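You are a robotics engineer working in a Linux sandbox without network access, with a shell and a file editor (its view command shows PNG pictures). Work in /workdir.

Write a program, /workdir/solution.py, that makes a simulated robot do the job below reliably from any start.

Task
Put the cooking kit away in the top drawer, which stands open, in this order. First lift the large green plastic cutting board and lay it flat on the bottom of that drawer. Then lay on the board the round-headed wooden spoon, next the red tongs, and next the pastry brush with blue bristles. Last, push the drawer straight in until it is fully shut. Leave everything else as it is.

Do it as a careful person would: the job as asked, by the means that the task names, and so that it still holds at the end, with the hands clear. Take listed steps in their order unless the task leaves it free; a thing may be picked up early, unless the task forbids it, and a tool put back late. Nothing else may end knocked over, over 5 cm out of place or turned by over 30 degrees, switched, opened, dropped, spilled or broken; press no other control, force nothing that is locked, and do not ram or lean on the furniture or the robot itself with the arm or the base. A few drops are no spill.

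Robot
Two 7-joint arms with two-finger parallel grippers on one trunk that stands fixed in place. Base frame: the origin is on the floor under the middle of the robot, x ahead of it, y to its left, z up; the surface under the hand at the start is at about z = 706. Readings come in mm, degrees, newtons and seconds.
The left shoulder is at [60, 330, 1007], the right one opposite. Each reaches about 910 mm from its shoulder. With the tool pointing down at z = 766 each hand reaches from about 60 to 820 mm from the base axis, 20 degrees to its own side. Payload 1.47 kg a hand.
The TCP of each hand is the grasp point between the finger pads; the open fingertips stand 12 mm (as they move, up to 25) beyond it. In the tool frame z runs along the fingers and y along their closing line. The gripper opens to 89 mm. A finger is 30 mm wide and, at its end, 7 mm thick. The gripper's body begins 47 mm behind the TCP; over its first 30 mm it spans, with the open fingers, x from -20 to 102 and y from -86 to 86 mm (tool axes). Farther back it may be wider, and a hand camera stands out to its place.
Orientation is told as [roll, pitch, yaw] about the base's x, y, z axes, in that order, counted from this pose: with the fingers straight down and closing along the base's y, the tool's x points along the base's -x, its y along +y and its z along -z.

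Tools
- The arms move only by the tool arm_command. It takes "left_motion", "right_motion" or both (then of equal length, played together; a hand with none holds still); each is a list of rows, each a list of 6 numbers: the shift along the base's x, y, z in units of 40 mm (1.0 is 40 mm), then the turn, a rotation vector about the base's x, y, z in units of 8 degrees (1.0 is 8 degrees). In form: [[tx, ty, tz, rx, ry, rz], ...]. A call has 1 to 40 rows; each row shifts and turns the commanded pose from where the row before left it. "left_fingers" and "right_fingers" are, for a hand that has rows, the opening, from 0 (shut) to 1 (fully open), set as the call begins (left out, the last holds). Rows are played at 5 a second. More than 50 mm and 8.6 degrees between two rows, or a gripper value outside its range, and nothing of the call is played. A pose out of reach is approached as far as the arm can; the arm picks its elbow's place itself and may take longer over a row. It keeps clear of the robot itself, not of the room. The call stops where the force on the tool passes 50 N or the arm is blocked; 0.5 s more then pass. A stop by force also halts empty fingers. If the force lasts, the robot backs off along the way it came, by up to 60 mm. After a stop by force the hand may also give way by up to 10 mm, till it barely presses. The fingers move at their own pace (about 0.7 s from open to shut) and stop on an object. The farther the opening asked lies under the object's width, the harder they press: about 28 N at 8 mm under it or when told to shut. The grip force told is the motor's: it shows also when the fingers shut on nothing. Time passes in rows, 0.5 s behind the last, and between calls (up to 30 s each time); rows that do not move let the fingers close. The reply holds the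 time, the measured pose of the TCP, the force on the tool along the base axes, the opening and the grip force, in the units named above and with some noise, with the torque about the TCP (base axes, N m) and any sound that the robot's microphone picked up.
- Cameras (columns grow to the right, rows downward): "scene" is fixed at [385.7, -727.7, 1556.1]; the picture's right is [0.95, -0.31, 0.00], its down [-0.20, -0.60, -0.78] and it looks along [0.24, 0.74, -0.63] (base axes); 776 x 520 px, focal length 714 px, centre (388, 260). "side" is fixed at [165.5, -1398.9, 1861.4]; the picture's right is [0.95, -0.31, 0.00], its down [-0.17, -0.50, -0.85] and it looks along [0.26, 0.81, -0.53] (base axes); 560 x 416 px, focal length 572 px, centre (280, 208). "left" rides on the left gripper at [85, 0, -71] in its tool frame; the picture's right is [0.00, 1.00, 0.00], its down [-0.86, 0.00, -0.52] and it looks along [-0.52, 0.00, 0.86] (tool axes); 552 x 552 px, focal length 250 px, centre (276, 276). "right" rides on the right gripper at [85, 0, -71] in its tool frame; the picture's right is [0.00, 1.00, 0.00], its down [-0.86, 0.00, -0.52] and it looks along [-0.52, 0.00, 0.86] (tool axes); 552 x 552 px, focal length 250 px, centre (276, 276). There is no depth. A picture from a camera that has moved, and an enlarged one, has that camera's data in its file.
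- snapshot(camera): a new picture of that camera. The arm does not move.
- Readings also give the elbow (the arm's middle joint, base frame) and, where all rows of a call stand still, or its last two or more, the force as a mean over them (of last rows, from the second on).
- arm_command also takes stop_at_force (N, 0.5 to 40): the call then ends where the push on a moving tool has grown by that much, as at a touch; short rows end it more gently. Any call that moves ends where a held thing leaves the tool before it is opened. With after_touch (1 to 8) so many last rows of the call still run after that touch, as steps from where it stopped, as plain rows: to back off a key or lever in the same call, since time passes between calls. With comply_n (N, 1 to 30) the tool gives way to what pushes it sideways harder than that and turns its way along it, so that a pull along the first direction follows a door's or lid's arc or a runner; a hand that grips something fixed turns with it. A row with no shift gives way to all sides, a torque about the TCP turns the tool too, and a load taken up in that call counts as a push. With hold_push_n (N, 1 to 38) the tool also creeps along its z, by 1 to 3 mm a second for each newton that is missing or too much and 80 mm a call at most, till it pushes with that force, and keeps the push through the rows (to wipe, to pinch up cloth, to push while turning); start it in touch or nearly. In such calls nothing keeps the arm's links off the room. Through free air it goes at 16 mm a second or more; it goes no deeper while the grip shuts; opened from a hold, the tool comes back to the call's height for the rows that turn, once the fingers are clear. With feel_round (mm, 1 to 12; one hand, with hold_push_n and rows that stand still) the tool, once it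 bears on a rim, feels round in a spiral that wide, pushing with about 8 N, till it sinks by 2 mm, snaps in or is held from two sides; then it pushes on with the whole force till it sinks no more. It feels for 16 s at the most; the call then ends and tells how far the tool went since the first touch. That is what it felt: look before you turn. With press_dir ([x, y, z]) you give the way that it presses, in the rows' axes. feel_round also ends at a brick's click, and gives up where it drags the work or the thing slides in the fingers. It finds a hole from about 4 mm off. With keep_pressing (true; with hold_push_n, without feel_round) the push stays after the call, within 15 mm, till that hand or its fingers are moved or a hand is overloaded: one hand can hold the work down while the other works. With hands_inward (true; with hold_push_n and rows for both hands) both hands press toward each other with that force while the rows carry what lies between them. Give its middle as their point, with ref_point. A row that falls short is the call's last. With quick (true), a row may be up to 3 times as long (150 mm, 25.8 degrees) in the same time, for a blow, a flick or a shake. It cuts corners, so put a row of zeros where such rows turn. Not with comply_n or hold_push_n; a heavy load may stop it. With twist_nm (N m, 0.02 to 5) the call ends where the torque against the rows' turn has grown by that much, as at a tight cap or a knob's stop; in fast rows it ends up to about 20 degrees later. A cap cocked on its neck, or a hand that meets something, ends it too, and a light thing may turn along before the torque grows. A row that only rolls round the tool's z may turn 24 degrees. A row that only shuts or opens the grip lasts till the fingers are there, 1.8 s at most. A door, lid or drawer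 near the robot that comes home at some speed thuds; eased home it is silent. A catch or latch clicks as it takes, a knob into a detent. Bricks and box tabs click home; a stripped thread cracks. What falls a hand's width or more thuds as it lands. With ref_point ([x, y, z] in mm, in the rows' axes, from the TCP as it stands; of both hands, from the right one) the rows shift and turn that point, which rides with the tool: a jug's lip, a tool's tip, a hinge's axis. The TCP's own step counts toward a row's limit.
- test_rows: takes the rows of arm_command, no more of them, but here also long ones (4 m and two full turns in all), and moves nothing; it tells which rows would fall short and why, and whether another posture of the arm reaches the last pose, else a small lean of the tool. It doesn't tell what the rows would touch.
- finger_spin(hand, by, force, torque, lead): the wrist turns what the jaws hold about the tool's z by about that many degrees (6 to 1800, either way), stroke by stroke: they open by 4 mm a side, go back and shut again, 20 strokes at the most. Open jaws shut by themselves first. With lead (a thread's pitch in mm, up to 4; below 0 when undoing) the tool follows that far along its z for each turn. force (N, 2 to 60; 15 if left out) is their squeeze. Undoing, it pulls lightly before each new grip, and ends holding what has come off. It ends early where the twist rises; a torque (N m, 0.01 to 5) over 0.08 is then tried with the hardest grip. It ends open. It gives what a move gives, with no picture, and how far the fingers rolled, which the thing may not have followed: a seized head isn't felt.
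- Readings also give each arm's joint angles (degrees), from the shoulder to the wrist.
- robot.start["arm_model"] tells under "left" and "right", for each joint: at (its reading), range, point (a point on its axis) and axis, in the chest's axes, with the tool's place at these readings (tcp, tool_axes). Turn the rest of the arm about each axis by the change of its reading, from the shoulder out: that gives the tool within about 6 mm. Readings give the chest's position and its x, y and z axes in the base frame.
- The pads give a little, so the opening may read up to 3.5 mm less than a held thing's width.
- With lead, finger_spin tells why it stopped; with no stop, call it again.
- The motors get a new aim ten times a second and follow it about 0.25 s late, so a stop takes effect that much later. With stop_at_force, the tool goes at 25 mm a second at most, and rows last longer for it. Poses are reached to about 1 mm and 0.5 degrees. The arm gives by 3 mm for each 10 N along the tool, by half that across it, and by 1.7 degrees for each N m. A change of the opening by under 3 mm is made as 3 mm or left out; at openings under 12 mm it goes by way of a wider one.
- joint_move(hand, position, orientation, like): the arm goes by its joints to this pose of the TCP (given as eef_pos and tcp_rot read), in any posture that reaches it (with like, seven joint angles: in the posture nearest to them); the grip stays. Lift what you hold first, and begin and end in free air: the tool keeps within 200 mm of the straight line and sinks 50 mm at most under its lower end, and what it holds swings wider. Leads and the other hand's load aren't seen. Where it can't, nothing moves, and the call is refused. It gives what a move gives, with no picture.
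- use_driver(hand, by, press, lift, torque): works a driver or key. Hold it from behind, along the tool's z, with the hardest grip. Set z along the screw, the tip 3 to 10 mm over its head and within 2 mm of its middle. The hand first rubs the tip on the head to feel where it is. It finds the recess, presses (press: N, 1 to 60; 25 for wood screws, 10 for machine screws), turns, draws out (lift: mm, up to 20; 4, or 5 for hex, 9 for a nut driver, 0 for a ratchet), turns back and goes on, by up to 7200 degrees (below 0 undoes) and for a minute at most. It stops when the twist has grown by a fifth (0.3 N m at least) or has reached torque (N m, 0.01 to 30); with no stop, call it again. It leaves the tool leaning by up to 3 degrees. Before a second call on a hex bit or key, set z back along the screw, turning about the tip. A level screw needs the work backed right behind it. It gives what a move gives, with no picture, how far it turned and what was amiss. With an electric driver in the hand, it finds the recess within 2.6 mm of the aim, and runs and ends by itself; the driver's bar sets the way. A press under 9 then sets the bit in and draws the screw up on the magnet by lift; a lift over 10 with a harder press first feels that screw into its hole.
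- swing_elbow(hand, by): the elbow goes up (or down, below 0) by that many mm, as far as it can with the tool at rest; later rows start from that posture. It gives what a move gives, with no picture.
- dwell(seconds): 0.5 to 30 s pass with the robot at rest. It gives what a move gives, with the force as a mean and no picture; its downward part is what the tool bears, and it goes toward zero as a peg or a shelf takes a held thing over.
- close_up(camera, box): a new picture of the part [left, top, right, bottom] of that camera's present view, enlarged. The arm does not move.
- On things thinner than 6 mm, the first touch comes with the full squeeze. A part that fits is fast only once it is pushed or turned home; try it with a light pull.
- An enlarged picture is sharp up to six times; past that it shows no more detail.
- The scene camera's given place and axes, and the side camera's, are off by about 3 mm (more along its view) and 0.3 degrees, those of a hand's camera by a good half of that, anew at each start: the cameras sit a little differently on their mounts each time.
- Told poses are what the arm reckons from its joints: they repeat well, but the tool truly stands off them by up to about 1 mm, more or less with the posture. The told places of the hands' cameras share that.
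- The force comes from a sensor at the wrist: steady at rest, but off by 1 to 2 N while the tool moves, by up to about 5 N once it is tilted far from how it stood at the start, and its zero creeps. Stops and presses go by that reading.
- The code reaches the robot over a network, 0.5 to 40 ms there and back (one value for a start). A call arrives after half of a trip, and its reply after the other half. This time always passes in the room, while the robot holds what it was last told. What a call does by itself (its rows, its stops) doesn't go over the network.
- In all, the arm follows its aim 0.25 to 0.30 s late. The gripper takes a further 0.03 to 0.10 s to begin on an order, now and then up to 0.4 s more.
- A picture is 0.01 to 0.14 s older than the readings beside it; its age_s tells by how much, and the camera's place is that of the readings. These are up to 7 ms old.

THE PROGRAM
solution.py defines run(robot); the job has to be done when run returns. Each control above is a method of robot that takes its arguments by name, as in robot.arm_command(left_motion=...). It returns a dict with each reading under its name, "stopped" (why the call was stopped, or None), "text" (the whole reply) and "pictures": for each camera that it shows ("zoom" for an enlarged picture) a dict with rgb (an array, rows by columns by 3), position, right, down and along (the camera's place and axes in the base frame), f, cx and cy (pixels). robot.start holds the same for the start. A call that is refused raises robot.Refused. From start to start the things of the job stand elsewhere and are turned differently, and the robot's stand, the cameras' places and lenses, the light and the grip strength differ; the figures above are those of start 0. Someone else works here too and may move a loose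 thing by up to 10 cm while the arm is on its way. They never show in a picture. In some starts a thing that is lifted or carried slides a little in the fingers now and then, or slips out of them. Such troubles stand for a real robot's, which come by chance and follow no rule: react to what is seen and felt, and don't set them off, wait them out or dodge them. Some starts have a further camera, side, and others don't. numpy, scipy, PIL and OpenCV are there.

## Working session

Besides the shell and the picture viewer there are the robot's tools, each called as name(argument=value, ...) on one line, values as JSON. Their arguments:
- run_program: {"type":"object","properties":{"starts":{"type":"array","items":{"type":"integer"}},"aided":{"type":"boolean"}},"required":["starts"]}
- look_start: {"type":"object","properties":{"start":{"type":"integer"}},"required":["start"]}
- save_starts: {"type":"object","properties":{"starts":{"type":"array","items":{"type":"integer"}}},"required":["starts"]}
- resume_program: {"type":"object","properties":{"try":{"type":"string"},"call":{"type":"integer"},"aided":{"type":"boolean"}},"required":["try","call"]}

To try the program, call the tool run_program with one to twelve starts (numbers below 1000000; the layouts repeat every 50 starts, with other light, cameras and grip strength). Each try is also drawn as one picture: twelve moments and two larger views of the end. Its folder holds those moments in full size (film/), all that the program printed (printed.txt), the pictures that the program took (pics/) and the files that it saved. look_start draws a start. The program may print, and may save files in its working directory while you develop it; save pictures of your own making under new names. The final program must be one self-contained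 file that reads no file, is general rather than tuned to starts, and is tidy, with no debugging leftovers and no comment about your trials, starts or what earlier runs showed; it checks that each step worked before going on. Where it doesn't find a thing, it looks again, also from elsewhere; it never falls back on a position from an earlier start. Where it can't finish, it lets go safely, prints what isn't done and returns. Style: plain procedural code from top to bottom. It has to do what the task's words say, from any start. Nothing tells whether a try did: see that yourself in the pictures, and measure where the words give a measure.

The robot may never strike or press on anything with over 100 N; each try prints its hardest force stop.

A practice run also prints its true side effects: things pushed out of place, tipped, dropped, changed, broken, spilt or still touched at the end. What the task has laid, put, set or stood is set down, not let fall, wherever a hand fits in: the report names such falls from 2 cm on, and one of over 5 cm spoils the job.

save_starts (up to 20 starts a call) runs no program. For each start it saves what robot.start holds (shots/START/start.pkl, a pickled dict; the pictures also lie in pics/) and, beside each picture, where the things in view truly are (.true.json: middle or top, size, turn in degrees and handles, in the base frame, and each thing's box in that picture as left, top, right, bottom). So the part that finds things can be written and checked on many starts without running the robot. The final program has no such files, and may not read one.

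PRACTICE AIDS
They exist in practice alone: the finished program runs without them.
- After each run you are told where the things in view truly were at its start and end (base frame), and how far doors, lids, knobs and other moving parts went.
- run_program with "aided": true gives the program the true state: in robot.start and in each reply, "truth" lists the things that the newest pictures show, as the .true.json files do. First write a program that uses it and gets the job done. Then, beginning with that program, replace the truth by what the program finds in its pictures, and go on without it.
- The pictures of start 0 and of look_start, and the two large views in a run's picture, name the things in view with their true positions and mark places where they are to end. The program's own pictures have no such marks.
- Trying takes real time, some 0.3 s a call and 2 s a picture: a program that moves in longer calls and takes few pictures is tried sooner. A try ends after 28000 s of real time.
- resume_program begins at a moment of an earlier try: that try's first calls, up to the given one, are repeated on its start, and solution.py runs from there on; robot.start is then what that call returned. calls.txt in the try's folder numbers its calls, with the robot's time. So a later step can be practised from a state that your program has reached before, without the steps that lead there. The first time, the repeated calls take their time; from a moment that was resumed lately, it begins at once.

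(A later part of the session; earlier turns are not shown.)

```bash
cd /workdir; cat src/40_move.py src/50_steps.py
```

```text
# ---------------------------------------------------------------- moving and looking

class Setback(Exception):
    """A step went otherwise than planned and has to be begun again."""


def set_room(job, origin, yaw):
    job["origin"], job["axes"] = origin, turn("z", yaw)
    job["arms"] = {hand: arm_in_room(job["robot"].start, hand, origin, job["axes"]) for hand in HANDS}


def joint_angles(job, hand):
    return np.array(job["reading"][f"{hand}_joint angles"], float)


def jaw_width(job, hand):
    return job["reading"][f"{hand}_gripper_width"]


def tool_pose(job, hand):
    position = np.array(job["reading"][f"{hand}_eef_pos"]) - job["origin"]
    axes = turn("xyz", job["reading"][f"{hand}_tcp_rot"]) @ FINGERS_DOWN
    return pose_at(position @ job["axes"], job["axes"].T @ axes)


def move(job, hand, poses, opening=None, pace=40.0, touch=None, press=None, leeway=12.0):
    """Goes straight from pose to pose, pace mm a row, pressing down if asked. Tells whether a touch (N) ended it."""
    rows = []
    for start, end in zip([tool_pose(job, hand)] + poses, poses):
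        distance, angle = gap_between(start, end)
        count = int(max(distance / pace, angle / np.clip(pace / 5, 2, 7))) + 1
        shift, spin = job["axes"] @ (end - start)[:3, 3], job["axes"] @ np.degrees(spin_between(start, end))
        rows += [[*(shift / count / 40).tolist(), *(spin / count / 8).tolist()]] * count
    extras = {} if opening is None else {f"{hand}_fingers": min(opening / FULL_OPEN, 1.0)}
    if touch:
        extras["stop_at_force"] = touch
    if press:
        extras.update(hold_push_n=press, press_dir=[0, 0, -1])
    for first in range(0, len(rows), 40):
        job["reading"] = job["robot"].arm_command(**{f"{hand}_motion": rows[first:first + 40]}, **extras)
        stopped = job["reading"]["stopped"]
        if stopped and touch and "as was asked" in stopped:
            return True
        if stopped:
            raise Setback(stopped)
    distance, angle = gap_between(tool_pose(job, hand), poses[-1])
    if distance > leeway or angle > leeway / 2:
        raise Setback(f"the {hand} hand fell short of its aim")
    return False


def set_jaws(job, hand, opening):
    """Opens or shuts the jaws with the arm at rest, and tells their width."""
    job["reading"] = job["robot"].arm_command(**{f"{hand}_motion": [[0.0] * 6] * 4,
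                                                 f"{hand}_fingers": min(opening / FULL_OPEN, 1.0)})
    return jaw_width(job, hand)


def squeeze(job, hand):
    """Shuts the jaws, again from close by where something springy has left the grip weak, and tells their width."""
    width = set_jaws(job, hand, 0)
    for _ in range(3):
        if job["reading"][f"{hand}_gripper_force"] < 15:
            set_jaws(job, hand, width + 3)
            width = set_jaws(job, hand, 0)
    return width


def aloft(job, hand, pose):
    """The pose raised clear of everything in the room, and drawn in toward the shoulder where the wrist is far out."""
    out = (pose[:3, 3] - WRIST_BEHIND * pose[:3, 2] - job["arms"][hand]["shoulder"]) * [1, 1, 0]
    inward = np.clip(np.linalg.norm(out) - 480, 0, 130) * out / np.linalg.norm(out)
    return shifted(pose, max(CLEAR_Z - pose[2, 3], 0) * UP - inward)


def rise(job, hand):
    """Takes a low hand up into free air; one that lies level first backs out along its fingers."""
    pose = tool_pose(job, hand)
    if pose[2, 3] < CLEAR_Z - 15:
        free = shifted(pose, -75 * pose[:3, 2] if pose[2, 2] > -0.3 else max(COUNTER_Z + 25 - pose[2, 3], 60) * UP)
        move(job, hand, [free], pace=15, leeway=60)
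        move(job, hand, [aloft(job, hand, free)])


def let_go(job):
    """Takes a load that is still in the jaws back along its course to where it lay, and frees both hands."""
    if "load" in job:
        hand, course, opening = job.pop("load")
        try:
            if set_jaws(job, hand, 0) > 5:
                passed = gap_between(np.array(course), tool_pose(job, hand))[0].argmin()
                move(job, hand, course[max(passed - 1, 0)::-1], pace=12)
        finally:
            set_jaws(job, hand, opening)
    for hand in HANDS:
        rise(job, hand)


def travel(job, plan):
    """Brings the plan's hand, through free air, to the first pose of its course in the planned posture."""
    hand, pose = plan["hand"], plan["course"][0]
    rise(job, hand)
    angles = Rotation.from_matrix(job["axes"] @ pose[:3, :3] @ FINGERS_DOWN).as_euler("xyz", degrees=True)
    job["reading"] = job["robot"].joint_move(hand=hand, position=(job["axes"] @ pose[:3, 3] + job["origin"]).tolist(),
                                             orientation=angles.tolist(), like=plan["posture"].tolist())
    if job["reading"]["stopped"]:
        raise Setback(job["reading"]["stopped"])


def park(job, hand):
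    plan = parking(job, hand)
    if gap_between(tool_pose(job, hand), plan["course"][0])[0] > 20:
        travel(job, plan)
    if jaw_width(job, hand) < FULL_OPEN - 5:
        set_jaws(job, hand, FULL_OPEN)


def take_turn(job, plan):
    """Clears the other hand away and brings the plan's hand to the first pose of its course."""
    park(job, HANDS[plan["hand"] == "left"])
    travel(job, plan)


def prepared(job, camera, picture):
    return dict(in_frame(picture, job["origin"], job["axes"]), layers=colour_layers(picture, camera in HANDS))


def look(job, cameras):
    return [prepared(job, camera, job["robot"].snapshot(camera=camera)["pictures"][camera]) for camera in cameras]


def surroundings(job):
    return counter_boxes(job) + drawer_boxes(job)


def look_at(job, target):
    """Takes a hand's camera over a point of the room, and gives its picture and the scene camera's."""
    options = []
    for hand, tilt, aside, back in itertools.product(HANDS, (15, 30, 45, 60), (0, -25, 25), (0, 100)):
        out = target - job["arms"][hand]["shoulder"]
        axes = leaning(bearing(out) + aside, tilt)
        along = axes @ CAMERA_ALONG
        camera = target - along * (CLEAR_Z + 105 - target[2]) / -along[2] - back * heading(bearing(out))
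        options.append({"hand": hand, "course": [pose_at(camera - axes @ CAMERA_AT, axes)], "opening": FULL_OPEN,
                        "cost": abs(tilt - 35) / 2 + abs(aside) / 5 + back / 8 + np.linalg.norm(out) / 50})
    plans = workable(job, options, surroundings(job))
    if not plans:
        return look(job, job["fixed cameras"])
    take_turn(job, plans[0])
    if jaw_width(job, plans[0]["hand"]) < FULL_OPEN - 5:
        set_jaws(job, plans[0]["hand"], FULL_OPEN)
    return look(job, [plans[0]["hand"], "scene"])


# ---------------------------------------------------------------- keeping track of things

def find_drawer(job):
    """Sets the room frame by the open drawer, looking from ever more places till it is plain to see."""
    robot = job["robot"]
    pictures = [robot.start["pictures"][camera] for camera in (*HANDS, "scene")]
    for hand in HANDS:
        park(job, hand)
    for swing in (0, 35, -35):
        for hand in HANDS if swing else ():
            move(job, hand, [pose_at(tool_pose(job, hand)[:3, 3], leaning(swing, 35))])
        pictures += [robot.snapshot(camera=camera)["pictures"][camera] for camera in (*HANDS, "scene")]
        room = find_room([in_frame(picture, np.zeros(3), np.eye(3)) for picture in pictures])
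        if room:
            origin, yaw, job["panel"] = room
            set_room(job, origin, yaw)
            return True
    raise Setback("the open drawer isn't plain to see")


def beds(job, pictures, name):
    """The planes that a thing may lie on; one that has left the hand on its way may lean on the counter's edge."""
    inside = [into_drawer(picture, job["panel"]) for picture in pictures]
    drawer = (job["panel"] + INSIDE_FRONT, -INSIDE_HALF), (40, INSIDE_HALF)
    if name == "board":
        planes = [(pictures, PILE_Z, 0, (0, -200), (420, COUNTER_END_V)), (inside, BOTTOM_Z, 0, *drawer)]
    else:
        planes = [(pictures, COUNTER_Z, 0, (-20, -420), (550, COUNTER_END_V)), (inside, BOTTOM_Z + BOARD_THICK, 0, *drawer)]
    if name != "board" and "pile" in job:
        planes.append((pictures, PILE_Z, 0, job["pile"] - PILE_HALF, job["pile"] + PILE_HALF))
    for slope in (29, 37, 48, 61, 75) if name in job["lifted"] else ():
        middle = outline(name)[:, 0].max() - (COUNTER_Z - BOTTOM_Z) / heading(slope)[1]
        planes.append((pictures, COUNTER_Z, slope, (middle - 50, -PANEL_HALF), (middle + 40, PANEL_HALF)))
    return planes


def sightings(job, pictures, names):
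    """The places of those of the named things that the pictures show well, or fairly well where they were before."""
    seen = {}
    for name in names:
        last = job["places"].get(name)
        place, share = fit_thing(name, beds(job, pictures, name), last)
        known = share > 0 and last is not None and np.abs(wrap(place - last)).max() < 15
        if share > WELL_SEEN[name] * (0.7 if known else 1):
            seen[name] = place
    return seen


def survey(job, pictures):
    """Notes the place of each thing that the pictures show well, and gives those."""
    seen = sightings(job, pictures, SHAPES)
    job["places"].update(seen)
    return seen


def find(job, name):
    """A thing's present place: by the fixed cameras, else with both hands' too, else from over one spot after another."""
    spots = [job["places"][name][:3]] if name in job["places"] else []
    spots += [(150, -120, COUNTER_Z), (-170, 0, BOTTOM_Z), (330, -60, COUNTER_Z), (150, 150, COUNTER_Z)]
    if name not in job["lifted"] and name in survey(job, look(job, job["fixed cameras"])):
        return job["places"][name]
    for hand in HANDS:
        park(job, hand)
    if name in survey(job, look(job, [*HANDS, *job["fixed cameras"]])):
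        return job["places"][name]
    for spot in spots:
        if name in survey(job, look_at(job, np.array(spot, float))):
            return job["places"][name]
    raise Setback(f"the {name} can't be found")


def confirm(job, name, hand):
    """Looks once more with the jaws at a thing, and gives up this grip if the thing is plainly elsewhere."""
    pictures, place = look(job, [hand, *job["fixed cameras"]]), job["places"][name]
    seen = sightings(job, pictures, [name]).get(name, place)
    gain = agreement(pictures, name, seen, 0) - agreement(pictures, name, place, 0)
    if np.linalg.norm(seen[:3] - place[:3]) > 20 and gain > 0.08:
        job["places"][name] = seen
        raise Setback(f"the {name} has moved")


def other_utensils(job, name):
    """Points round the utensils, but for the named one, where they were last seen."""
    others = [placed(outline(other), place) for other, place in job["places"].items() if other not in ("board", name)]
    return np.vstack([np.empty((0, 3))] + others)


def obstacles(job, name):
    """The surroundings, with a box round what lies on the pile, unless that is the named utensil."""
    points = other_utensils(job, name)
    points = points[points[:, 2] > PILE_Z]
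    return surroundings(job) + ([(points.min(axis=0) - 8, points.max(axis=0) + 8)] if len(points) else [])


def hand_room(pose, opening, points):
    """How far the gripper stays from these points."""
    balls = hand_balls(opening)
    return (cdist(points, carried(pose, balls[:, :3])) - balls[:, 3]).min(initial=np.inf)


def in_place(job, name):
    """Whether the board, as last seen, lies in the drawer, or a utensil on the board."""
    points = placed(outline(name), job["places"][name])
    if name == "board":
        return points[:, 2].max() < RIM_Z and np.abs(points[:, 1]).max() < INSIDE_HALF + 8
    on_board = carried(np.linalg.inv(frame_of(job["places"]["board"])), points)
    return bool((np.abs(on_board) < [BOARD_LONG / 2 + 10, BOARD_WIDE / 2 + 10, 50]).all())


# ---------------------------------------------------------------- the board

def board_option(job, hand, side, along, end_u, end_v):
    """A course that takes the board by its near edge and leaves that edge at end_u, end_v on the drawer's bottom."""
    place = job["places"]["board"]
    facing = wrap(place[3] + 90, 180)
    ahead, left = heading(facing), heading(facing + 90)
    edge = place[:3] - BOARD_WIDE / 2 * ahead + along * left + (BOARD_THICK / 2 - 2) * UP

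    def level(yaw, pitch):
        return leaning(yaw, 90 - pitch) @ turn("z", 90 * side)

    def by_far_edge(u, v, z, pitch):
        axes = level(0, pitch)
        return pose_at([u, v + along, z] - (BOARD_WIDE - BOARD_BITE) * axes[:, 2], axes)

    def by_lower_tip(u, z, pitch):
        axes = level(0, pitch)
        upward = np.cross(axes[:, 2], [0, 1, 0])
        tip = np.array([u, end_v + along, z])
        return pose_at(tip - tip_reach(BOARD_LET_GO) * axes[:, 2] + (BOARD_LET_GO / 2 + 7) * upward, axes)

    draw = np.clip((place[:2] - job["pile"]) @ ahead[:2] + BOARD_DRAW, 0, BOARD_DRAW)
    ready, nip = (pose_at(edge + by * ahead + rise * UP, level(facing, 4)) for by, rise in ((-65, 4), (BOARD_NIP, 0)))
    course = [aloft(job, hand, pose_at(edge - 110 * ahead, level(facing, 30))), ready, nip,
              pose_at(edge + (BOARD_BITE - draw) * ahead + 40 * UP, level(facing, 1)),
              by_far_edge(190, (edge[1] - along + 2 * end_v) / 3, PILE_Z + 35, 6), by_far_edge(60, end_v, PILE_Z + 15, 16),
              by_far_edge(end_u + 190, end_v, COUNTER_Z + 35, 30),
              by_far_edge(end_u + 200, end_v, BOTTOM_Z + 90, 40), by_far_edge(end_u + 238, end_v, BOTTOM_Z + 45, 40),
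              by_far_edge(end_u + 238, end_v, BOTTOM_Z - 15, 40), by_lower_tip(end_u, BOTTOM_Z + 12, 40),
              by_lower_tip(end_u - 24, BOTTOM_Z + 4, 64), by_lower_tip(end_u - 38, BOTTOM_Z + 45, 68)]
    course.append(aloft(job, hand, course[-1]))
    room = min(hand_room(pose, BOARD_OPEN, other_utensils(job, "board")) for pose in (ready, nip))
    return {"hand": hand, "course": course, "opening": [BOARD_OPEN] * 3 + [BOARD_THICK] * 7 + [BOARD_LET_GO] * 4,
            "draw": -draw * ahead, "cost": abs(along) + abs(end_u + 262) + abs(end_v) / 4 + 6 * max(12 - room, 0)}


def plan_board(job):
    choices = itertools.product(HANDS, (1, -1), (0, -15, 15, -30, 30), (-262, -250, -238), (0, -35, 35))
    plans = workable(job, [board_option(job, *choice) for choice in choices], surroundings(job))
    if not plans:
        raise Setback("neither arm can take the board where it lies")
    return plans[0]


def close_on_board(job, hand, pose):
    job["load"] = hand, [pose], BOARD_OPEN
    move(job, hand, [pose], opening=0, pace=2)
    if not BOARD_THICK - 3.5 < set_jaws(job, hand, 0) < BOARD_THICK + 1.5:
        raise Setback("the fingers didn't close on the board alone")


def grip_board(job, hand, nip, draw):
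    """Nips the little that overhangs the pile, draws the board out by it, and grips it again deeply."""
    ahead = heading(bearing(nip[:3, 2]))
    flat = pose_at(nip[:3, 3], Rotation.from_rotvec(-3 * np.cross(UP, ahead), degrees=True).as_matrix() @ nip[:3, :3])
    deeper = draw + (BOARD_BITE - BOARD_NIP) * ahead
    if move(job, hand, [nip], pace=8, touch=5) and gap_between(tool_pose(job, hand), nip)[0] > 6:
        raise Setback("the fingers met something before the board's edge")
    close_on_board(job, hand, shifted(flat, UP))
    move(job, hand, [shifted(flat, draw + 2 * UP)], pace=7)
    del job["load"]
    job["places"]["board"] = job["places"]["board"] + [*draw, 0, 0]
    move(job, hand, [shifted(nip, draw - UP)], opening=BOARD_OPEN, pace=1)
    move(job, hand, [shifted(nip, deeper - UP)], pace=8, touch=6)
    close_on_board(job, hand, shifted(flat, deeper))
    confirm(job, "board", hand)


def release_board(job, hand, low, tipped):
    """With the board's far edge on the bottom, lets its near edge down on the lower finger and slips that out."""
    pose = tool_pose(job, hand)
    back, upward = -pose[:3, 2], np.cross(pose[:3, 2], [0, 1, 0])
    del job["load"]
    move(job, hand, [shifted(pose, 5 * upward)], opening=22, pace=1.5)
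    move(job, hand, [shifted(pose, 22 * upward + 20 * back)], opening=BOARD_LET_GO, pace=6)
    move(job, hand, [low], pace=9)
    move(job, hand, [tipped], pace=10)


def stow_board(job):
    if "board" not in survey(job, look_at(job, find(job, "board")[:3] - [60, 0, 0])):
        raise Setback("the board isn't where it seemed to be")
    if in_place(job, "board"):
        return True
    job.setdefault("pile", job["places"]["board"][:2])
    plan = plan_board(job)
    hand = plan["hand"]
    _, ready, nip, lifted, *way, touch, low, tipped, out, high = plan["course"]
    take_turn(job, plan)
    move(job, hand, [ready], opening=BOARD_OPEN, pace=25)
    grip_board(job, hand, nip, plan["draw"])
    job["load"] = hand, [tool_pose(job, hand), lifted, *way, touch], BOARD_OPEN
    move(job, hand, [lifted], pace=7)
    move(job, hand, way, pace=18)
    move(job, hand, [touch], pace=5, touch=2.5)
    release_board(job, hand, low, tipped)
    move(job, hand, [out, high], pace=25)
    return "board" in survey(job, look_at(job, out[:3, 3] * [1, 1, 0] + [100, 0, BOTTOM_Z])) and in_place(job, "board")
```

```bash
cd /workdir; cat src/60_utensils.py src/70_run.py
```

```text
# ---------------------------------------------------------------- the utensils

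@functools.cache
def width_at(name, x):
    """A utensil's width between the fingers, taken at this point of its length."""
    points = outline(name)
    return round(2 * np.abs(points[np.abs(points[:, 0] - x) < 22, 1]).max()) + 4


def tip_depth(axes, opening):
    """How far the fingertips' lowest corner lies under the TCP."""
    return np.abs(axes[2]) @ [15, opening / 2 + 7, tip_reach(opening)]


def tip_growth(axes, opening):
    """How much lower the fingertips come as they shut."""
    return max(tip_depth(axes, width) for width in np.linspace(opening, 10, 4)) - tip_depth(axes, opening)


def penalty(job, spot):
    """What it costs to take hold at a spot where that was tried before."""
    return 20 * sum(np.linalg.norm(spot - tried) < 20 for tried in job["tried"])


def grip_options(job, name, hands):
    """Ways to take a utensil from above, with the hand leaning along it; none while it lies under the pile's edge."""
    frame, (first, last, best) = frame_of(job["places"][name]), GRIP_RANGE[name]
    others, options = other_utensils(job, name), []
    if box_clearance(carried(frame, outline(name)) + 30 * UP, pile_boxes(job)).min() < -4:
        return []
    play, clearance = (30, -12) if job["places"][name][4] else (16, 1.5)
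    for end, tilt, roll in itertools.product((0, 180), (0, 15, 30, 40, 50, 60), (0, -8, 8, -16, 16)):
        axes, downward = leaning(end, tilt, roll), leaning(end, 0, roll)[:, 2]
        for x in range(first, last + 1, 15):
            width, spot = width_at(name, x), np.array([x, 0, outline(name)[:, 2].mean()])
            opening, position = min(width + play, FULL_OPEN), spot - axes @ [-15 if tilt else 0, 0, tip_reach(width)]
            height = position[2] - tip_depth(axes, opening) - tip_growth(axes, opening) - clearance
            grip, spot = frame @ pose_at(position - height * downward / downward[2], axes), (frame @ [*spot, 1])[:3]
            hover = shifted(grip, frame[:3, :3] @ (75 * UP - tilt / 3 * heading(end)))
            cost = abs(x - best) / 4 + abs(tilt - 15) / 5 + 3 * abs(roll) + 6 * max(7 - hand_room(grip, opening, others), 0)
            cost += penalty(job, spot)
            options += [{"hand": hand, "course": [aloft(job, hand, hover), hover, grip], "opening": opening,
                         "cost": cost, "takes": name, "spot": spot} for hand in hands]
    return options


def free_room(job, name, places):
    """How far a utensil at each of these places on one bed lies from what stands higher, and from the other utensils."""
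    points, others = np.array([placed(outline(name), place) for place in places]), other_utensils(job, name)
    boxes = [(low, high) for low, high in surroundings(job) if high[2] > places[0][2]]
    return box_clearance(points, boxes).min(axis=1), np.array([cdist(at, others).min(initial=np.inf) for at in points])


def best_goals(job, name, goals, count):
    """The cheapest of the goals (place, cost) at which the utensil lies free."""
    free = (goal for goal in sorted(goals, key=lambda goal: goal[1]) if np.min(free_room(job, name, goal[:1])) > 12)
    return list(itertools.islice(free, count))


def slots(job, name):
    """Free places on the board, as near as may be to the line that is meant for this utensil."""
    board = job["places"]["board"]
    facing, (length, width, _) = wrap(board[3] + 90, 180), np.abs(outline(name)).max(axis=0)
    goals = []
    for off, along, end in itertools.product(range(-156, 157, 12), range(-75, 76, 25), (-90, 90)):
        across = SLOT[name] + off
        if abs(across) + width < BOARD_WIDE / 2 - 5 and abs(along) + length < BOARD_LONG / 2 - 10:
            middle = board[:3] + across * heading(facing) + along * heading(facing + 90) + BOARD_THICK * UP
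            if middle[0] + width < -25:
                goals.append((np.array([*middle, facing + end, 0]), abs(off) + abs(along) / 5))
    return best_goals(job, name, goals, 18)


def stages(job, name, hand):
    """Free places on the counter that are nearer to this hand's shoulder than the utensil is now."""
    place, shoulder = job["places"][name], job["arms"][hand]["shoulder"]
    goals = []
    for u, v, swing in itertools.product(range(70, 330, 30), range(-240, 200, 30), (0, -15, 15, -35, 35, -60, 60, -90, 90)):
        stage = lying(COUNTER_Z, u, v, place[3] + swing)
        gain = np.linalg.norm(place[:2] - shoulder[:2]) - np.linalg.norm(stage[:2] - shoulder[:2])
        if gain > 40 and placed(outline(name), stage)[:, 0].min() > -40:
            askew = abs(wrap(stage[3] - bearing(stage[:3] - shoulder), 180))
            goals.append((stage, (askew + abs(swing) / 3) / 5 - min(gain, 200) / 5))
    return best_goals(job, name, goals, 12)


def way_to(start, goal, lift, length_ahead):
    """The places that a utensil passes: it keeps low, leaves the counter over the drawer, and then sinks into that."""
    goal = np.array([*goal[:3], start[3] + wrap(goal[3] - start[3]), 0])
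    lifted, above = (np.array([*place[:2], max(start[2], goal[2]) + lift, *place[3:]]) for place in (start, goal))
    shares = np.linspace(0, 1, 4)[:, None]
    if goal[2] < RIM_Z < start[2] and not start[4]:
        u = min(-25 - length_ahead, -80)
        inward = (np.clip(start[1], -170, 170) - start[1]) * (start[0] - u) / max(start[0], 50)
        gate = np.array([u, np.clip(start[1] + inward, -130, 130), *lifted[2:]])
        return [lifted, *(gate + (goal + [0, 0, 42, 0, 0] - gate) * shares ** [2, 1, 0.6, 1, 1]), goal]
    return [lifted, *(lifted + (above - lifted) * (1 + 3 * shares) / 4), goal]


def is_clear(job, name, way):
    """Whether the utensil, once lifted, stays off the furniture and the other utensils on this way."""
    legs = [np.linspace(start, end, 12) for start, end in zip(way, way[1:-1])]
    points, others = np.array([placed(outline(name), place) for place in np.vstack(legs)]), other_utensils(job, name)
    room = np.minimum(box_clearance(points, surroundings(job)).min(axis=1),
                      [cdist(at, others).min(initial=np.inf) - 8 for at in points])
    return room.min() > min(room[0] - 2, 6)


def carry_options(job, name, grips, goals):
    """Each grip's course, carried on along each clear way to a goal."""
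    start, others, options = job["places"][name], other_utensils(job, name), []
    for (goal, goal_cost), lift in itertools.product(goals, (60, 90) if start[4] else (15, 42, 80)):
        way = way_to(start, goal, lift, placed(outline(name), start)[:, 0].max() - start[0])
        frames = np.array([frame_of(place) for place in way]) @ np.linalg.inv(frame_of(start))
        for grip in grips if is_clear(job, name, way) else ():
            laden = list(frames @ grip["course"][2])
            cost = grip["total"] + goal_cost + lift / 4 + 6 * max(7 - hand_room(laden[-1], grip["opening"], others), 0)
            away = shifted(laden[-1], max(COUNTER_Z - laden[-1][2, 3], 75) * UP)
            course = grip["course"] + laden + [away, aloft(job, grip["hand"], away)]
            options.append(dict(grip, course=course, cost=cost, goal=goal))
    return options


def best_beginnings(job, options, hand, count):
    """The options that can be followed best; with a hand given, from where that hand stands."""
    for option in options if hand else ():
        option["course"][0], option["posture"] = tool_pose(job, hand), joint_angles(job, hand)
        distance, angle = gap_between(*option["course"][:2])
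        option["cost"] += min(distance / 5 + angle, 25)
    best = workable(job, options, surroundings(job), wanted=count)[:count]
    return best if hand else [{key: value for key, value in option.items() if key != "posture"} for option in best]


def plan_carry(job, name, hand=None):
    """The best way to lay a utensil on the board, else nearer by."""
    grips, boxes = best_beginnings(job, grip_options(job, name, [hand] if hand else HANDS), hand, 24), obstacles(job, name)
    plans = workable(job, carry_options(job, name, grips, slots(job, name)), boxes)
    for own in HANDS if not plans else ():
        own_grips = [grip for grip in grips if grip["hand"] == own]
        plans += workable(job, carry_options(job, name, own_grips, stages(job, name, own)), boxes) if own_grips else []
    return min(plans, key=lambda plan: plan["total"], default=None)


def feel_for_bed(job, name, plan):
    """Lowers the fingertips to what the utensil lies on, where that is under them, and sets them just clear of it."""
    hand, grip = plan["hand"], plan["course"][2]
    growth, deepest = tip_growth(grip[:3, :3], plan["opening"]), -14 if job["places"][name][2] < RIM_Z else -3
    move(job, hand, [plan["course"][1], shifted(grip, 35 * UP)], opening=plan["opening"], pace=15)
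    if not move(job, hand, [shifted(grip, 4 * UP)], pace=6, touch=5):
        move(job, hand, [shifted(grip, (deepest - growth - 5) * UP)], pace=2, touch=4)
    height = (tool_pose(job, hand) - grip)[2, 3] + growth + 0.7
    if height > 4:
        raise Setback(f"the fingers met something above the {name}")
    move(job, hand, [shifted(grip, max(height, deepest) * UP)], pace=2)


def take(job, plan):
    """Grips a utensil and lifts it. One that leans on the counter's edge has no bed to feel for."""
    name, hand, (_, hover, grip, *_) = plan["takes"], plan["hand"], plan["course"]
    if job["places"][name][4]:
        move(job, hand, [hover], opening=plan["opening"], pace=5)
        move(job, hand, [grip], pace=6, touch=5)
    else:
        feel_for_bed(job, name, plan)
    confirm(job, name, hand)
    job["load"] = hand, [tool_pose(job, hand), *plan["course"][3:-2]], plan["opening"]
    job["lifted"].add(name)
    if squeeze(job, hand) < 5:
        raise Setback(f"the fingers missed the {name}")
    move(job, hand, [plan["course"][3]], pace=8)


def set_down(job, plan):
    """Lowers the held utensil by touch, lets it go, and leaves the open hand over it."""
    name, hand, (down, away, _) = plan["takes"], plan["hand"], plan["course"][-3:]
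    if not move(job, hand, [shifted(down, 14 * UP)], pace=6, touch=15):
        move(job, hand, [shifted(down, -8 * UP)], pace=3, touch=4)
    height = (tool_pose(job, hand) - down)[2, 3]
    set_jaws(job, hand, plan["opening"])
    del job["load"]
    job["places"][name] = plan["goal"]
    if height > 16:
        raise Setback(f"the {name} met something before coming to lie flat")
    job["lifted"].remove(name)
    move(job, hand, [shifted(down, 35 * UP)], pace=12)
    move(job, hand, [away])


def carry(job, plan):
    hand, (gate, *way, down) = plan["hand"], plan["course"][4:-2]
    take(job, plan)
    move(job, hand, [gate], pace=25)
    if not follow(job, hand, [dict(plan, course=[gate, *way, down], posture=joint_angles(job, hand))], surroundings(job)):
        raise Setback(f"the {hand} arm has come into a posture from which it can't go on")
    move(job, hand, way, pace=25)
    set_down(job, plan)


# ---------------------------------------------------------------- the drawer

def check_drawer(job):
    """Looks into the drawer once more, and takes back the steps from the first whose thing has left its place."""
    seen = survey(job, look_at(job, job["places"]["board"][:3]))
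    for name in SHAPES:
        if name not in seen:
            find(job, name)
        if not in_place(job, name):
            del job["done"][job["done"].index(name):]
            raise Setback(f"the {name} can no longer be seen in place")
    return True


def shut_option(job, hand, v, yaw, first_tilt):
    """A course on which the shut fingers' tips push the front panel straight in."""
    def by_tip(u, z, tilt):
        axes = leaning(yaw, tilt)
        return pose_at([u, v, z] - axes @ [15, 0, tip_reach(0)], axes)

    start, z = job["panel"] - 25, PANEL_Z - 26
    course = [by_tip(start, CLEAR_Z, first_tilt), by_tip(start, z, first_tilt), by_tip(min(start + 60, -40), z, first_tilt),
              by_tip(-40, z, 52), by_tip(SHUT_U + 18, z, 52), by_tip(-60, z, 52), by_tip(-130, CLEAR_Z, 45)]
    return {"hand": hand, "course": course, "opening": 0, "cost": abs(v) / 10 + abs(yaw) / 3 + abs(first_tilt - 15) / 5}


def plan_shut(job):
    choices = itertools.product(HANDS, (0, -60, 60, -130, 130), (0, -20, 20, -40, 40), (15, 0, 30))
    plans = workable(job, [shut_option(job, *choice) for choice in choices], [counter_boxes(job)[0], *KEEP_OUT])
    if not plans:
        raise Setback("neither arm can push the drawer")
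    return plans[0]


def shut_drawer(job):
    plan = plan_shut(job)
    hand, (_, before, begun, near, home, back, high) = plan["hand"], plan["course"]
    take_turn(job, plan)
    move(job, hand, [shifted(before, 45 * UP)], opening=0)
    if move(job, hand, [before], pace=6, touch=5):
        job["panel"] -= 25
        raise Setback("the fingers met the drawer's top")
    stopped = move(job, hand, [begun, near], pace=6, touch=20) or move(job, hand, [home], pace=3, touch=10)
    job["panel"] = carried(tool_pose(job, hand), np.array([[15, 0, tip_reach(0)]]))[0, 0]
    if not stopped or job["panel"] < SHUT_U - 12:
        raise Setback("the drawer didn't come home")
    move(job, hand, [back], pace=15)
    move(job, hand, [high])
    return True


# ---------------------------------------------------------------- the job

def do_step(job, step):
    """Tries a step once, and tells whether it was then seen or felt to be done."""
    if step in UTENSILS:
        return stow_utensil(job, step)
    return {"room": find_drawer, "board": stow_board, "check": check_drawer, "drawer": shut_drawer}[step](job)


def run(robot):
    job = {"robot": robot, "reading": robot.start, "places": {}, "lifted": set(), "tried": [], "done": [],
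           "fixed cameras": [camera for camera in robot.start["pictures"] if camera not in HANDS]}
    set_room(job, np.zeros(3), 0.0)
    attempts = dict.fromkeys(STEPS, 0)
    while (left := list(STEPS)[len(job["done"]):]) and attempts[left[0]] < ATTEMPTS:
        attempts[left[0]] += 1
        try:
            let_go(job)
            if do_step(job, left[0]):
                job["done"].append(left[0])
                print(f"Done: {STEPS[left[0]]}.")
        except (Setback, robot.Refused) as setback:
            print(f"Setback: {setback}.")
    if left:
        print("Not done: " + "; ".join(STEPS[step] for step in left) + ".")
    try:
        let_go(job)
        for hand in HANDS:
            park(job, hand)
    except (Setback, robot.Refused) as setback:
        print(f"The hands may not be clear: {setback}.")
```

```bash
cd /workdir; cat src/65_fetch.py; cat dev/shim.py
```

```text
# ---------------------------------------------------------------- drawing in a utensil that the jaws can't take

def spots_on(job, name):
    """Points along a utensil's top."""
    spots = [(x, np.interp(x, *np.array(spine).T[:2]), high + 4) for _, _, high, spine in SHAPES[name]
             for x in np.linspace(spine[0][0] + 12, spine[-1][0] - 12, (spine[-1][0] - spine[0][0]) // 25)]
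    return placed(np.array(spots), job["places"][name])


def trail(place, spot, pull, gyration):
    """The places that a utensil passes when one spot of it is drawn over its bed, and the rest trails behind."""
    places, step = [place], pull / 4
    for done in range(4):
        lever = spot + done * step - places[-1][:3]
        spin = np.degrees(np.cross(lever, step)[2] / (lever @ lever + gyration ** 2))
        places.append(np.array([*(spot + (done + 1) * step - turn("z", spin) @ lever), places[-1][3] + spin, 0]))
    return places


def remoteness(job, name, place):
    """How far a utensil lies from the nearer shoulder, and how much across the line to it."""
    points = placed(outline(name), place)
    return min(np.linalg.norm(points - shoulder, axis=1).min() + abs(wrap(place[3] - bearing(place[:3] - shoulder), 180))
               for shoulder in (arm["shoulder"] for arm in job["arms"].values()))


def pulls(job, name, spot, slant, gyrations):
    """The best pulls (shift, cost) on a spot, at most slant off square to the utensil, however readily it swivels."""
    start, found = job["places"][name], []
    for way, length in itertools.product(range(0, 360, 15), (40, 75, 115)):
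        places = [place for gyration in gyrations for place in trail(start, spot, length * heading(way), gyration)]
        if abs(wrap(way - start[3] - 90, 180)) <= slant and (start[2] < RIM_Z or places[-1][0] > 60):
            room, gap = free_room(job, name, places)
            scrape = max(min(room[0], 8) - room.min(), 4 * (min(gap[0], 14) - gap.min()), 0)
            first, *last = (remoteness(job, name, places[i]) - min(room[i], 50) - min(gap[i], 25) for i in (0, 4, 9))
            if scrape < 15 and np.mean(last) < first - 15:
                found.append((length * heading(way), (np.mean(last) - first) / 3 + 4 * scrape + penalty(job, spot)))
    return sorted(found, key=lambda pull: pull[1])[:6]


def plan_drag(job, name, hand=None):
    """The best way to press the shut fingers' tips on a utensil and draw it to a better place."""
    touches, spots, others = [], spots_on(job, name), other_utensils(job, name)
    for own, index, aside, tilt in itertools.product([hand] if hand else HANDS, range(len(spots)), (0, -30, 30, -60, 60),
                                                     (20, 40, 55, 68)):
        yaw, spot = bearing(spots[index] - job["arms"][own]["shoulder"]) + aside, spots[index]
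        down = pose_at(spot - leaning(yaw, tilt) @ [-15, 0, tip_reach(0)], leaning(yaw, tilt))
        hover = shifted(down, 75 * UP - tilt / 3 * heading(yaw))
        cost = abs(aside) / 6 + tilt / 10 + 6 * max(7 - hand_room(down, 0, others), 0)
        touches.append({"hand": own, "course": [aloft(job, own, hover), hover, down], "opening": 0, "cost": cost,
                        "takes": name, "spot": spot, "index": index})
    touches, options = best_beginnings(job, touches, hand, 60), []
    ways = {index: pulls(job, name, spots[index], 90, (110, 300)) for index in {touch["index"] for touch in touches}}
    for touch in touches:
        for pull, cost in ways[touch["index"]]:
            drawn = shifted(touch["course"][2], pull)
            course = [drawn, shifted(drawn, 75 * UP), aloft(job, touch["hand"], drawn)]
            cost += touch["total"] + 6 * max(7 - hand_room(drawn, 0, others), 0)
            options.append(dict(touch, course=touch["course"] + course, cost=cost))
    return next(iter(workable(job, options, obstacles(job, name))), None)


def drag(job, plan):
    hand, (_, hover, down, drawn, away, _) = plan["hand"], plan["course"]
    move(job, hand, [hover, shifted(down, 20 * UP)], opening=0, pace=12)
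    move(job, hand, [shifted(down, -20 * UP)], pace=3, touch=4)
    move(job, hand, [shifted(tool_pose(job, hand), (drawn - down)[:3, 3])], pace=6, press=5, leeway=25)
    move(job, hand, [away], pace=15)


def rake_holds(job, tool, hand):
    """Grips at the very end of a utensil, with the rest of it ahead of the fingers, and where its tip is then."""
    points, options = outline(tool), []
    ends = placed(np.array([(x, 0, points[:, 2].mean()) for x in (points[:, 0].min(), points[:, 0].max())]), job["places"][tool])
    for option in grip_options(job, tool, [hand] if hand else HANDS):
        grip = option["course"][2]
        near, far = sorted(carried(np.linalg.inv(grip), ends), key=lambda end: end[2])
        if grip[2, 2] > -0.7 and np.linalg.norm(near) < 45:
            options.append(dict(option, tip=far, cost=option["cost"] / 3 + option["opening"] / 3 - far[2] / 4))
    return best_beginnings(job, options, hand, 3)


def rake_option(job, hold, spot, pull, behind, tilt, roll):
    """A course that rolls the held utensil over so that it points down, rakes with its tip, and takes it to its goal."""
    hand, tool, grip, lean = hold["hand"], hold["takes"], hold["course"][2], leaning(0, tilt) @ turn("z", roll)
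    run_up = behind * pull / np.linalg.norm(pull)
    tip = np.array([*(spot - run_up)[:2], COUNTER_Z - 20])
    yaw = bearing(tip - job["arms"][hand]["shoulder"]) - bearing(lean @ (hold["tip"] + [0, 0, WRIST_BEHIND]))
    down = pose_at(tip - turn("z", yaw) @ lean @ hold["tip"], turn("z", yaw) @ lean)
    if down[2, 3] - tip[2] < 0.4 * np.linalg.norm(hold["tip"]) or not within_reach(job, hand, down):
        return None
    drawn, back = shifted(down, pull + 0.5 * run_up), frame_of(hold["goal"]) @ np.linalg.inv(frame_of(job["places"][tool])) @ grip
    high, poised, over = (shifted(aloft(job, hand, pose), 60 * UP) for pose in (grip, down, back))
    rolling, unrolling = (pose_at((end + poised)[:3, 3] / 2, poised[:3, :3] @ turn("z", -roll / 2)) for end in (high, over))
    course = [shifted(grip, 50 * UP), high, rolling, poised, shifted(down, 65 * UP), down, drawn, shifted(drawn, 65 * UP),
              poised, unrolling, over, shifted(back, 50 * UP), back, shifted(back, 75 * UP), aloft(job, hand, back)]
    held = carried(np.linalg.inv(grip), placed(outline(tool) * [1, 0.3, 1], job["places"][tool]))
    swept = np.array([between(start, end, share) for start, end in zip(course, course[1:12]) for share in (0.3, 0.7, 1)])
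    standing = [(low, high) for low, high in obstacles(job, tool) if high[2] > COUNTER_Z]
    room = min(box_clearance(carried(swept, held), standing).min(),
               *(hand_room(pose, 0, other_utensils(job, tool)) for pose in (down, drawn)))
    return dict(hold, course=hold["course"] + course, spot=spot) if room > 8 else None


def rake_choices(job, name, hold):
    """Each way to rake with this hold; the held utensil ends out of the way on the pile, or else where it was."""
    tool, grip = hold["takes"], hold["course"][2]
    place, to_pile = job["places"][tool], job["pile"] - job["arms"][hold["hand"]]["shoulder"][:2]
    on_pile = lying(PILE_Z, *job["pile"], place[3] + bearing(to_pile) - bearing(grip[:3, 2]))
    for goal, goal_cost in best_goals(job, tool, [(on_pile, 0)], 1) + [(place, 30)]:
        after = dict(job, places={**job["places"], tool: goal})
        strokes = [(spot, *pull) for spot in spots_on(job, name) for pull in pulls(after, name, spot, 40, (105, 140))[:2]]
        for (spot, pull, cost), behind, tilt, roll in itertools.product(strokes, (42, 28), (70, 80, 90),
                                                                        (-175, -150, -125, 125, 150, 175)):
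            yield dict(hold, goal=goal, cost=hold["total"] + goal_cost + cost - behind), spot, pull, behind, tilt, roll


def plan_rake(job, name, hand=None):
    """The best way to rake a utensil nearer with another one."""
    tools = [tool for tool, place in job["places"].items() if tool not in (name, "board") and place[2] in (COUNTER_Z, PILE_Z)]
    choices = [choice for tool in tools for hold in rake_holds(job, tool, hand) for choice in rake_choices(job, name, hold)]
    choices.sort(key=lambda choice: choice[0]["cost"])
    for first in range(0, len(choices), 600):
        options = filter(None, (rake_option(job, *choice) for choice in choices[first:first + 600]))
        if plans := workable(job, options, surroundings(job)):
            return plans[0]
    return None


def rake(job, plan):
    hand, (high, rolling, poised, above, down, drawn, up) = plan["hand"], plan["course"][4:11]
    take(job, plan)
    move(job, hand, [high, rolling, poised, above], pace=25)
    move(job, hand, [down], pace=4, touch=4)
    move(job, hand, [shifted(tool_pose(job, hand), (drawn - down)[:3, 3] + UP)], pace=5, touch=12)
    move(job, hand, [up], pace=12)
    move(job, hand, plan["course"][11:-3], pace=25)
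    set_down(job, plan)


# ---------------------------------------------------------------- laying a utensil on the board

def hover_over(job, name, plan, planner):
    """Goes over what is to be touched and looks, till the plan made from that look begins right where the hand is."""
    hand = plan["hand"]
    take_turn(job, plan)
    for _ in range(4):
        move(job, hand, [plan["course"][1]], opening=FULL_OPEN)
        if plan["takes"] not in survey(job, look(job, [hand, "scene"])):
            del job["places"][plan["takes"]]
            raise Setback(f"there is no sign of the {plan['takes']} at the last place")
        plan = planner(job, name, hand)
        if not plan:
            break
        if gap_between(*plan["course"][:2])[0] < 25:
            return plan
    raise Setback(f"the {name} can't be got at from here")


def choose(job, name):
    """A plan to carry the utensil, or to drag it first if the carry is awkward, else to rake it; with its planner."""
    plan = plan_carry(job, name)
    if not plan or plan["total"] > 70:
        dragging = plan_drag(job, name)
        if dragging and (not plan or dragging["total"] + 110 < plan["total"]):
            return dragging, plan_drag, drag
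    return (plan, plan_carry, carry) if plan else (plan_rake(job, name), plan_rake, rake)


def stow_utensil(job, name):
    find(job, name)
    plan, planner, action = choose(job, name)
    if not plan:
        raise Setback(f"neither arm can reach the {name}")
    try:
        plan = hover_over(job, name, plan, planner)
        action(job, plan)
    finally:
        job["tried"].append(plan["spot"])
    set_jaws(job, plan["hand"], FULL_OPEN)
    seen = survey(job, look(job, [plan["hand"], "scene"]))
    move(job, plan["hand"], plan["course"][-1:])
    if name not in seen:
        find(job, name)
    return in_place(job, name)


# ---- development shim
import builtins
_logf=open('log.txt','w',buffering=1)
def print(*a,**k):
    builtins.print(*a,file=_logf)
    if a and str(a[0]).startswith(('Setback','Not done','!')): builtins.print(*[str(x)[:110] for x in a])
np.set_printoptions(precision=1, suppress=True, linewidth=200)
_N={'board':'plastic board','spoon':'wooden spoon','tongs':'tongs','brush':'pastry brush'}
_truth={}
class _Log:
    def __init__(s,r):
        s._r=r; s.start=r.start; s.Refused=r.Refused; s.n=0
        for t in r.start.get('truth',[]): _truth[t['name']]=t
    def __getattr__(s,k):
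        f=getattr(s._r,k)
        def g(**a):
            s.n+=1; r=f(**a)
            if r.get('truth'): 
                for t in r['truth']: _truth[t['name']]=dict(t,n=s.n)
            if 'left_eef_pos' in r and _job.get('arms'):
                h=a.get('hand') or ('left' if 'left_motion' in a else 'right'); j=dict(_job,reading=r); p=tool_pose(j,h)
                print(f"  [{s.n}] {r['clock']:.0f}s {k[:3]} {h[0]}",p[:3,3],f"t{np.degrees(np.arccos(-p[2,2])):.0f} y{bearing(p[:3,2]+0.01*p[:3,0]):.0f}",'F',np.array(r[h+'_force'])@_job['axes'],'w',r[h+'_gripper_width'],r[h+'_gripper_force'],'q',np.round(r[h+'_joint angles']).astype(int),('like '+str(np.round(a['like']).astype(int))) if 'like' in a else '',(r['stopped'] or '')[:150], r['text'][r['text'].find('sound'):][:80] if 'sound' in r['text'] else '')
            return r
        return g
_job={}
_set_room=set_room
def set_room(job,o,y):
    global _job; _job=job; _set_room(job,o,y)
    t=_truth.get('top linen unit drawer inside')
    if t and 'panel' in job: print('ROOM err',((o-t['top'])@job['axes'])[:2]-[157,0],round(y-t['yaw']-90,2),job['panel'])
_fit=fit_thing
def fit_thing(name,*a,**k):
    pl,sh=_fit(name,*a,**k); t=_truth.get(_N.get(name.split()[-1])); e=''
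    if t and pl is not None:
        c=(t['centre']-_job['origin'])@_job['axes']; yaw=t['yaw']-bearing(_job['axes'][:,0])
        d=(pl[:3]-c)@turn('z',yaw)+([10,14,0] if name=='tongs' else 0)
        e=f"err {d[:2]} {wrap(pl[3]-yaw,180 if name=='board' else 360):.1f} true {c} tilt {t['tilt']} z {t['foot_top_z']} @{t.get('n')}"
    print('      see',name,pl,round(sh,2),e); return pl,sh
def _wrap_planner(f):
    def g(job,name,*a,**k):
        import time;t0=time.time();p=f(job,name,*a,**k); n=p and p['takes']
        print('   plan',f.__name__[5:],name,round(time.time()-t0,1),p and (p['hand'],n,round((p['spot']-job['places'][n][:3])@heading(job['places'][n][3])),round(np.degrees(np.arccos(-p['course'][2][2,2]))),str(p['goal'][:4]) if f.__name__=='plan_carry' else str((p['course'][9]-p['course'][8] if 'tip' in p else p['course'][3]-p['course'][2])[:2,3]),round(p['total'])));return p
    return g
plan_carry,plan_drag,plan_rake=map(_wrap_planner,(plan_carry,plan_drag,plan_rake))
_run=run
def run(robot):
    _run(_Log(robot))

def resumed(robot,i,origin,yaw=0.0):
    import pickle
    st=pickle.load(open(f'/workdir/shots/{i}/start.pkl','rb'))
    for k in st:
        if k not in robot.start or k=='pictures': robot.start[k]=st[k]
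    job={"robot": robot, "reading": robot.start, "places": {}, "tried": [], "lifted": set(), "done": [], "fixed cameras": ['scene','side']}
    set_room(job,np.array([*origin,0.0]),yaw); job['panel']=-439.0
    return job
def tru(job,name,cam='scene',hand=None):
    r=job['robot'].snapshot(camera=cam); t=_truth[_N[name]]
    c=(t['centre']-job['origin'])@job['axes']
    e=''
    if hand: p=tool_pose(job,hand); e=f"in tool {(c-p[:3,3])@p[:3,:3]}"
    print('   TRUE',name,c,'yaw',round(t['yaw']-bearing(job['axes'][:,0]),1),'tilt',t['tilt'],t['foot_top_z'],t.get('n'),e)
def true_place(job,name):
    job['robot'].snapshot(camera='scene'); t=_truth[_N[name]]
    c=(t['centre']-job['origin'])@job['axes']; yaw=t['yaw']-bearing(job['axes'][:,0])
    if name=='tongs': c=c-turn('z',yaw)@[10,14,0]
    return np.array([c[0],c[1],850 if c[2]>800 else 716.5,yaw,0])
def true_job(robot):
    job={"robot": robot, "reading": robot.start, "places": {}, "tried": [], "lifted": set(), "done": [], "fixed cameras": ['scene']}
    t=_truth['top linen unit drawer inside']; yaw=t['yaw']+90
    set_room(job,np.array([*t['top'][:2],0.])+157*heading(yaw),yaw); job['panel']=-439.0
    job['pile']=np.array([200,109.])
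    return job

def resume_setup(done=('room','board')):
    """patches so that a resumed run goes on after the given steps"""
    import pickle
    g=globals(); run0=g['_run']
    def find_drawer(job):
        job['robot'].snapshot(camera='scene')
        t=_truth['top linen unit drawer inside']; yaw=t['yaw']+90
        job['panel']=-439.0; set_room(job,np.array([*t['top'][:2],0.])+157*heading(yaw),yaw); job['pile']=np.array([200,109.])
        survey(job,look(job,['scene']))
        for s in done[1:]: job['done'].append(s)
        if 'hook' in g: g['hook'](job)
        return True
    def _run(robot):
        st=pickle.load(open('/workdir/shots/0/start.pkl','rb'))
        for k in ('arm_model','chest axes','chest position'): robot.start.setdefault(k,st[k])
        robot.start['pictures']={'scene':None}
        run0(robot)
    g['find_drawer']=find_drawer; g['_run']=_run
```

```bash
cd /workdir; cp -r src dev/src_ctx6; ./mk; cat dev/dig.sh
```

```text
1546 solution.py
for d in "$@"; do echo "== $d"; grep -E "plan |Setback|Not done|ROOM|^!|Done: lay" $d/log.txt | sed -E 's/ +/ /g; s/stopped in row [0-9]+ //; s/; the commanded.*//' | cut -c1-100; done
```

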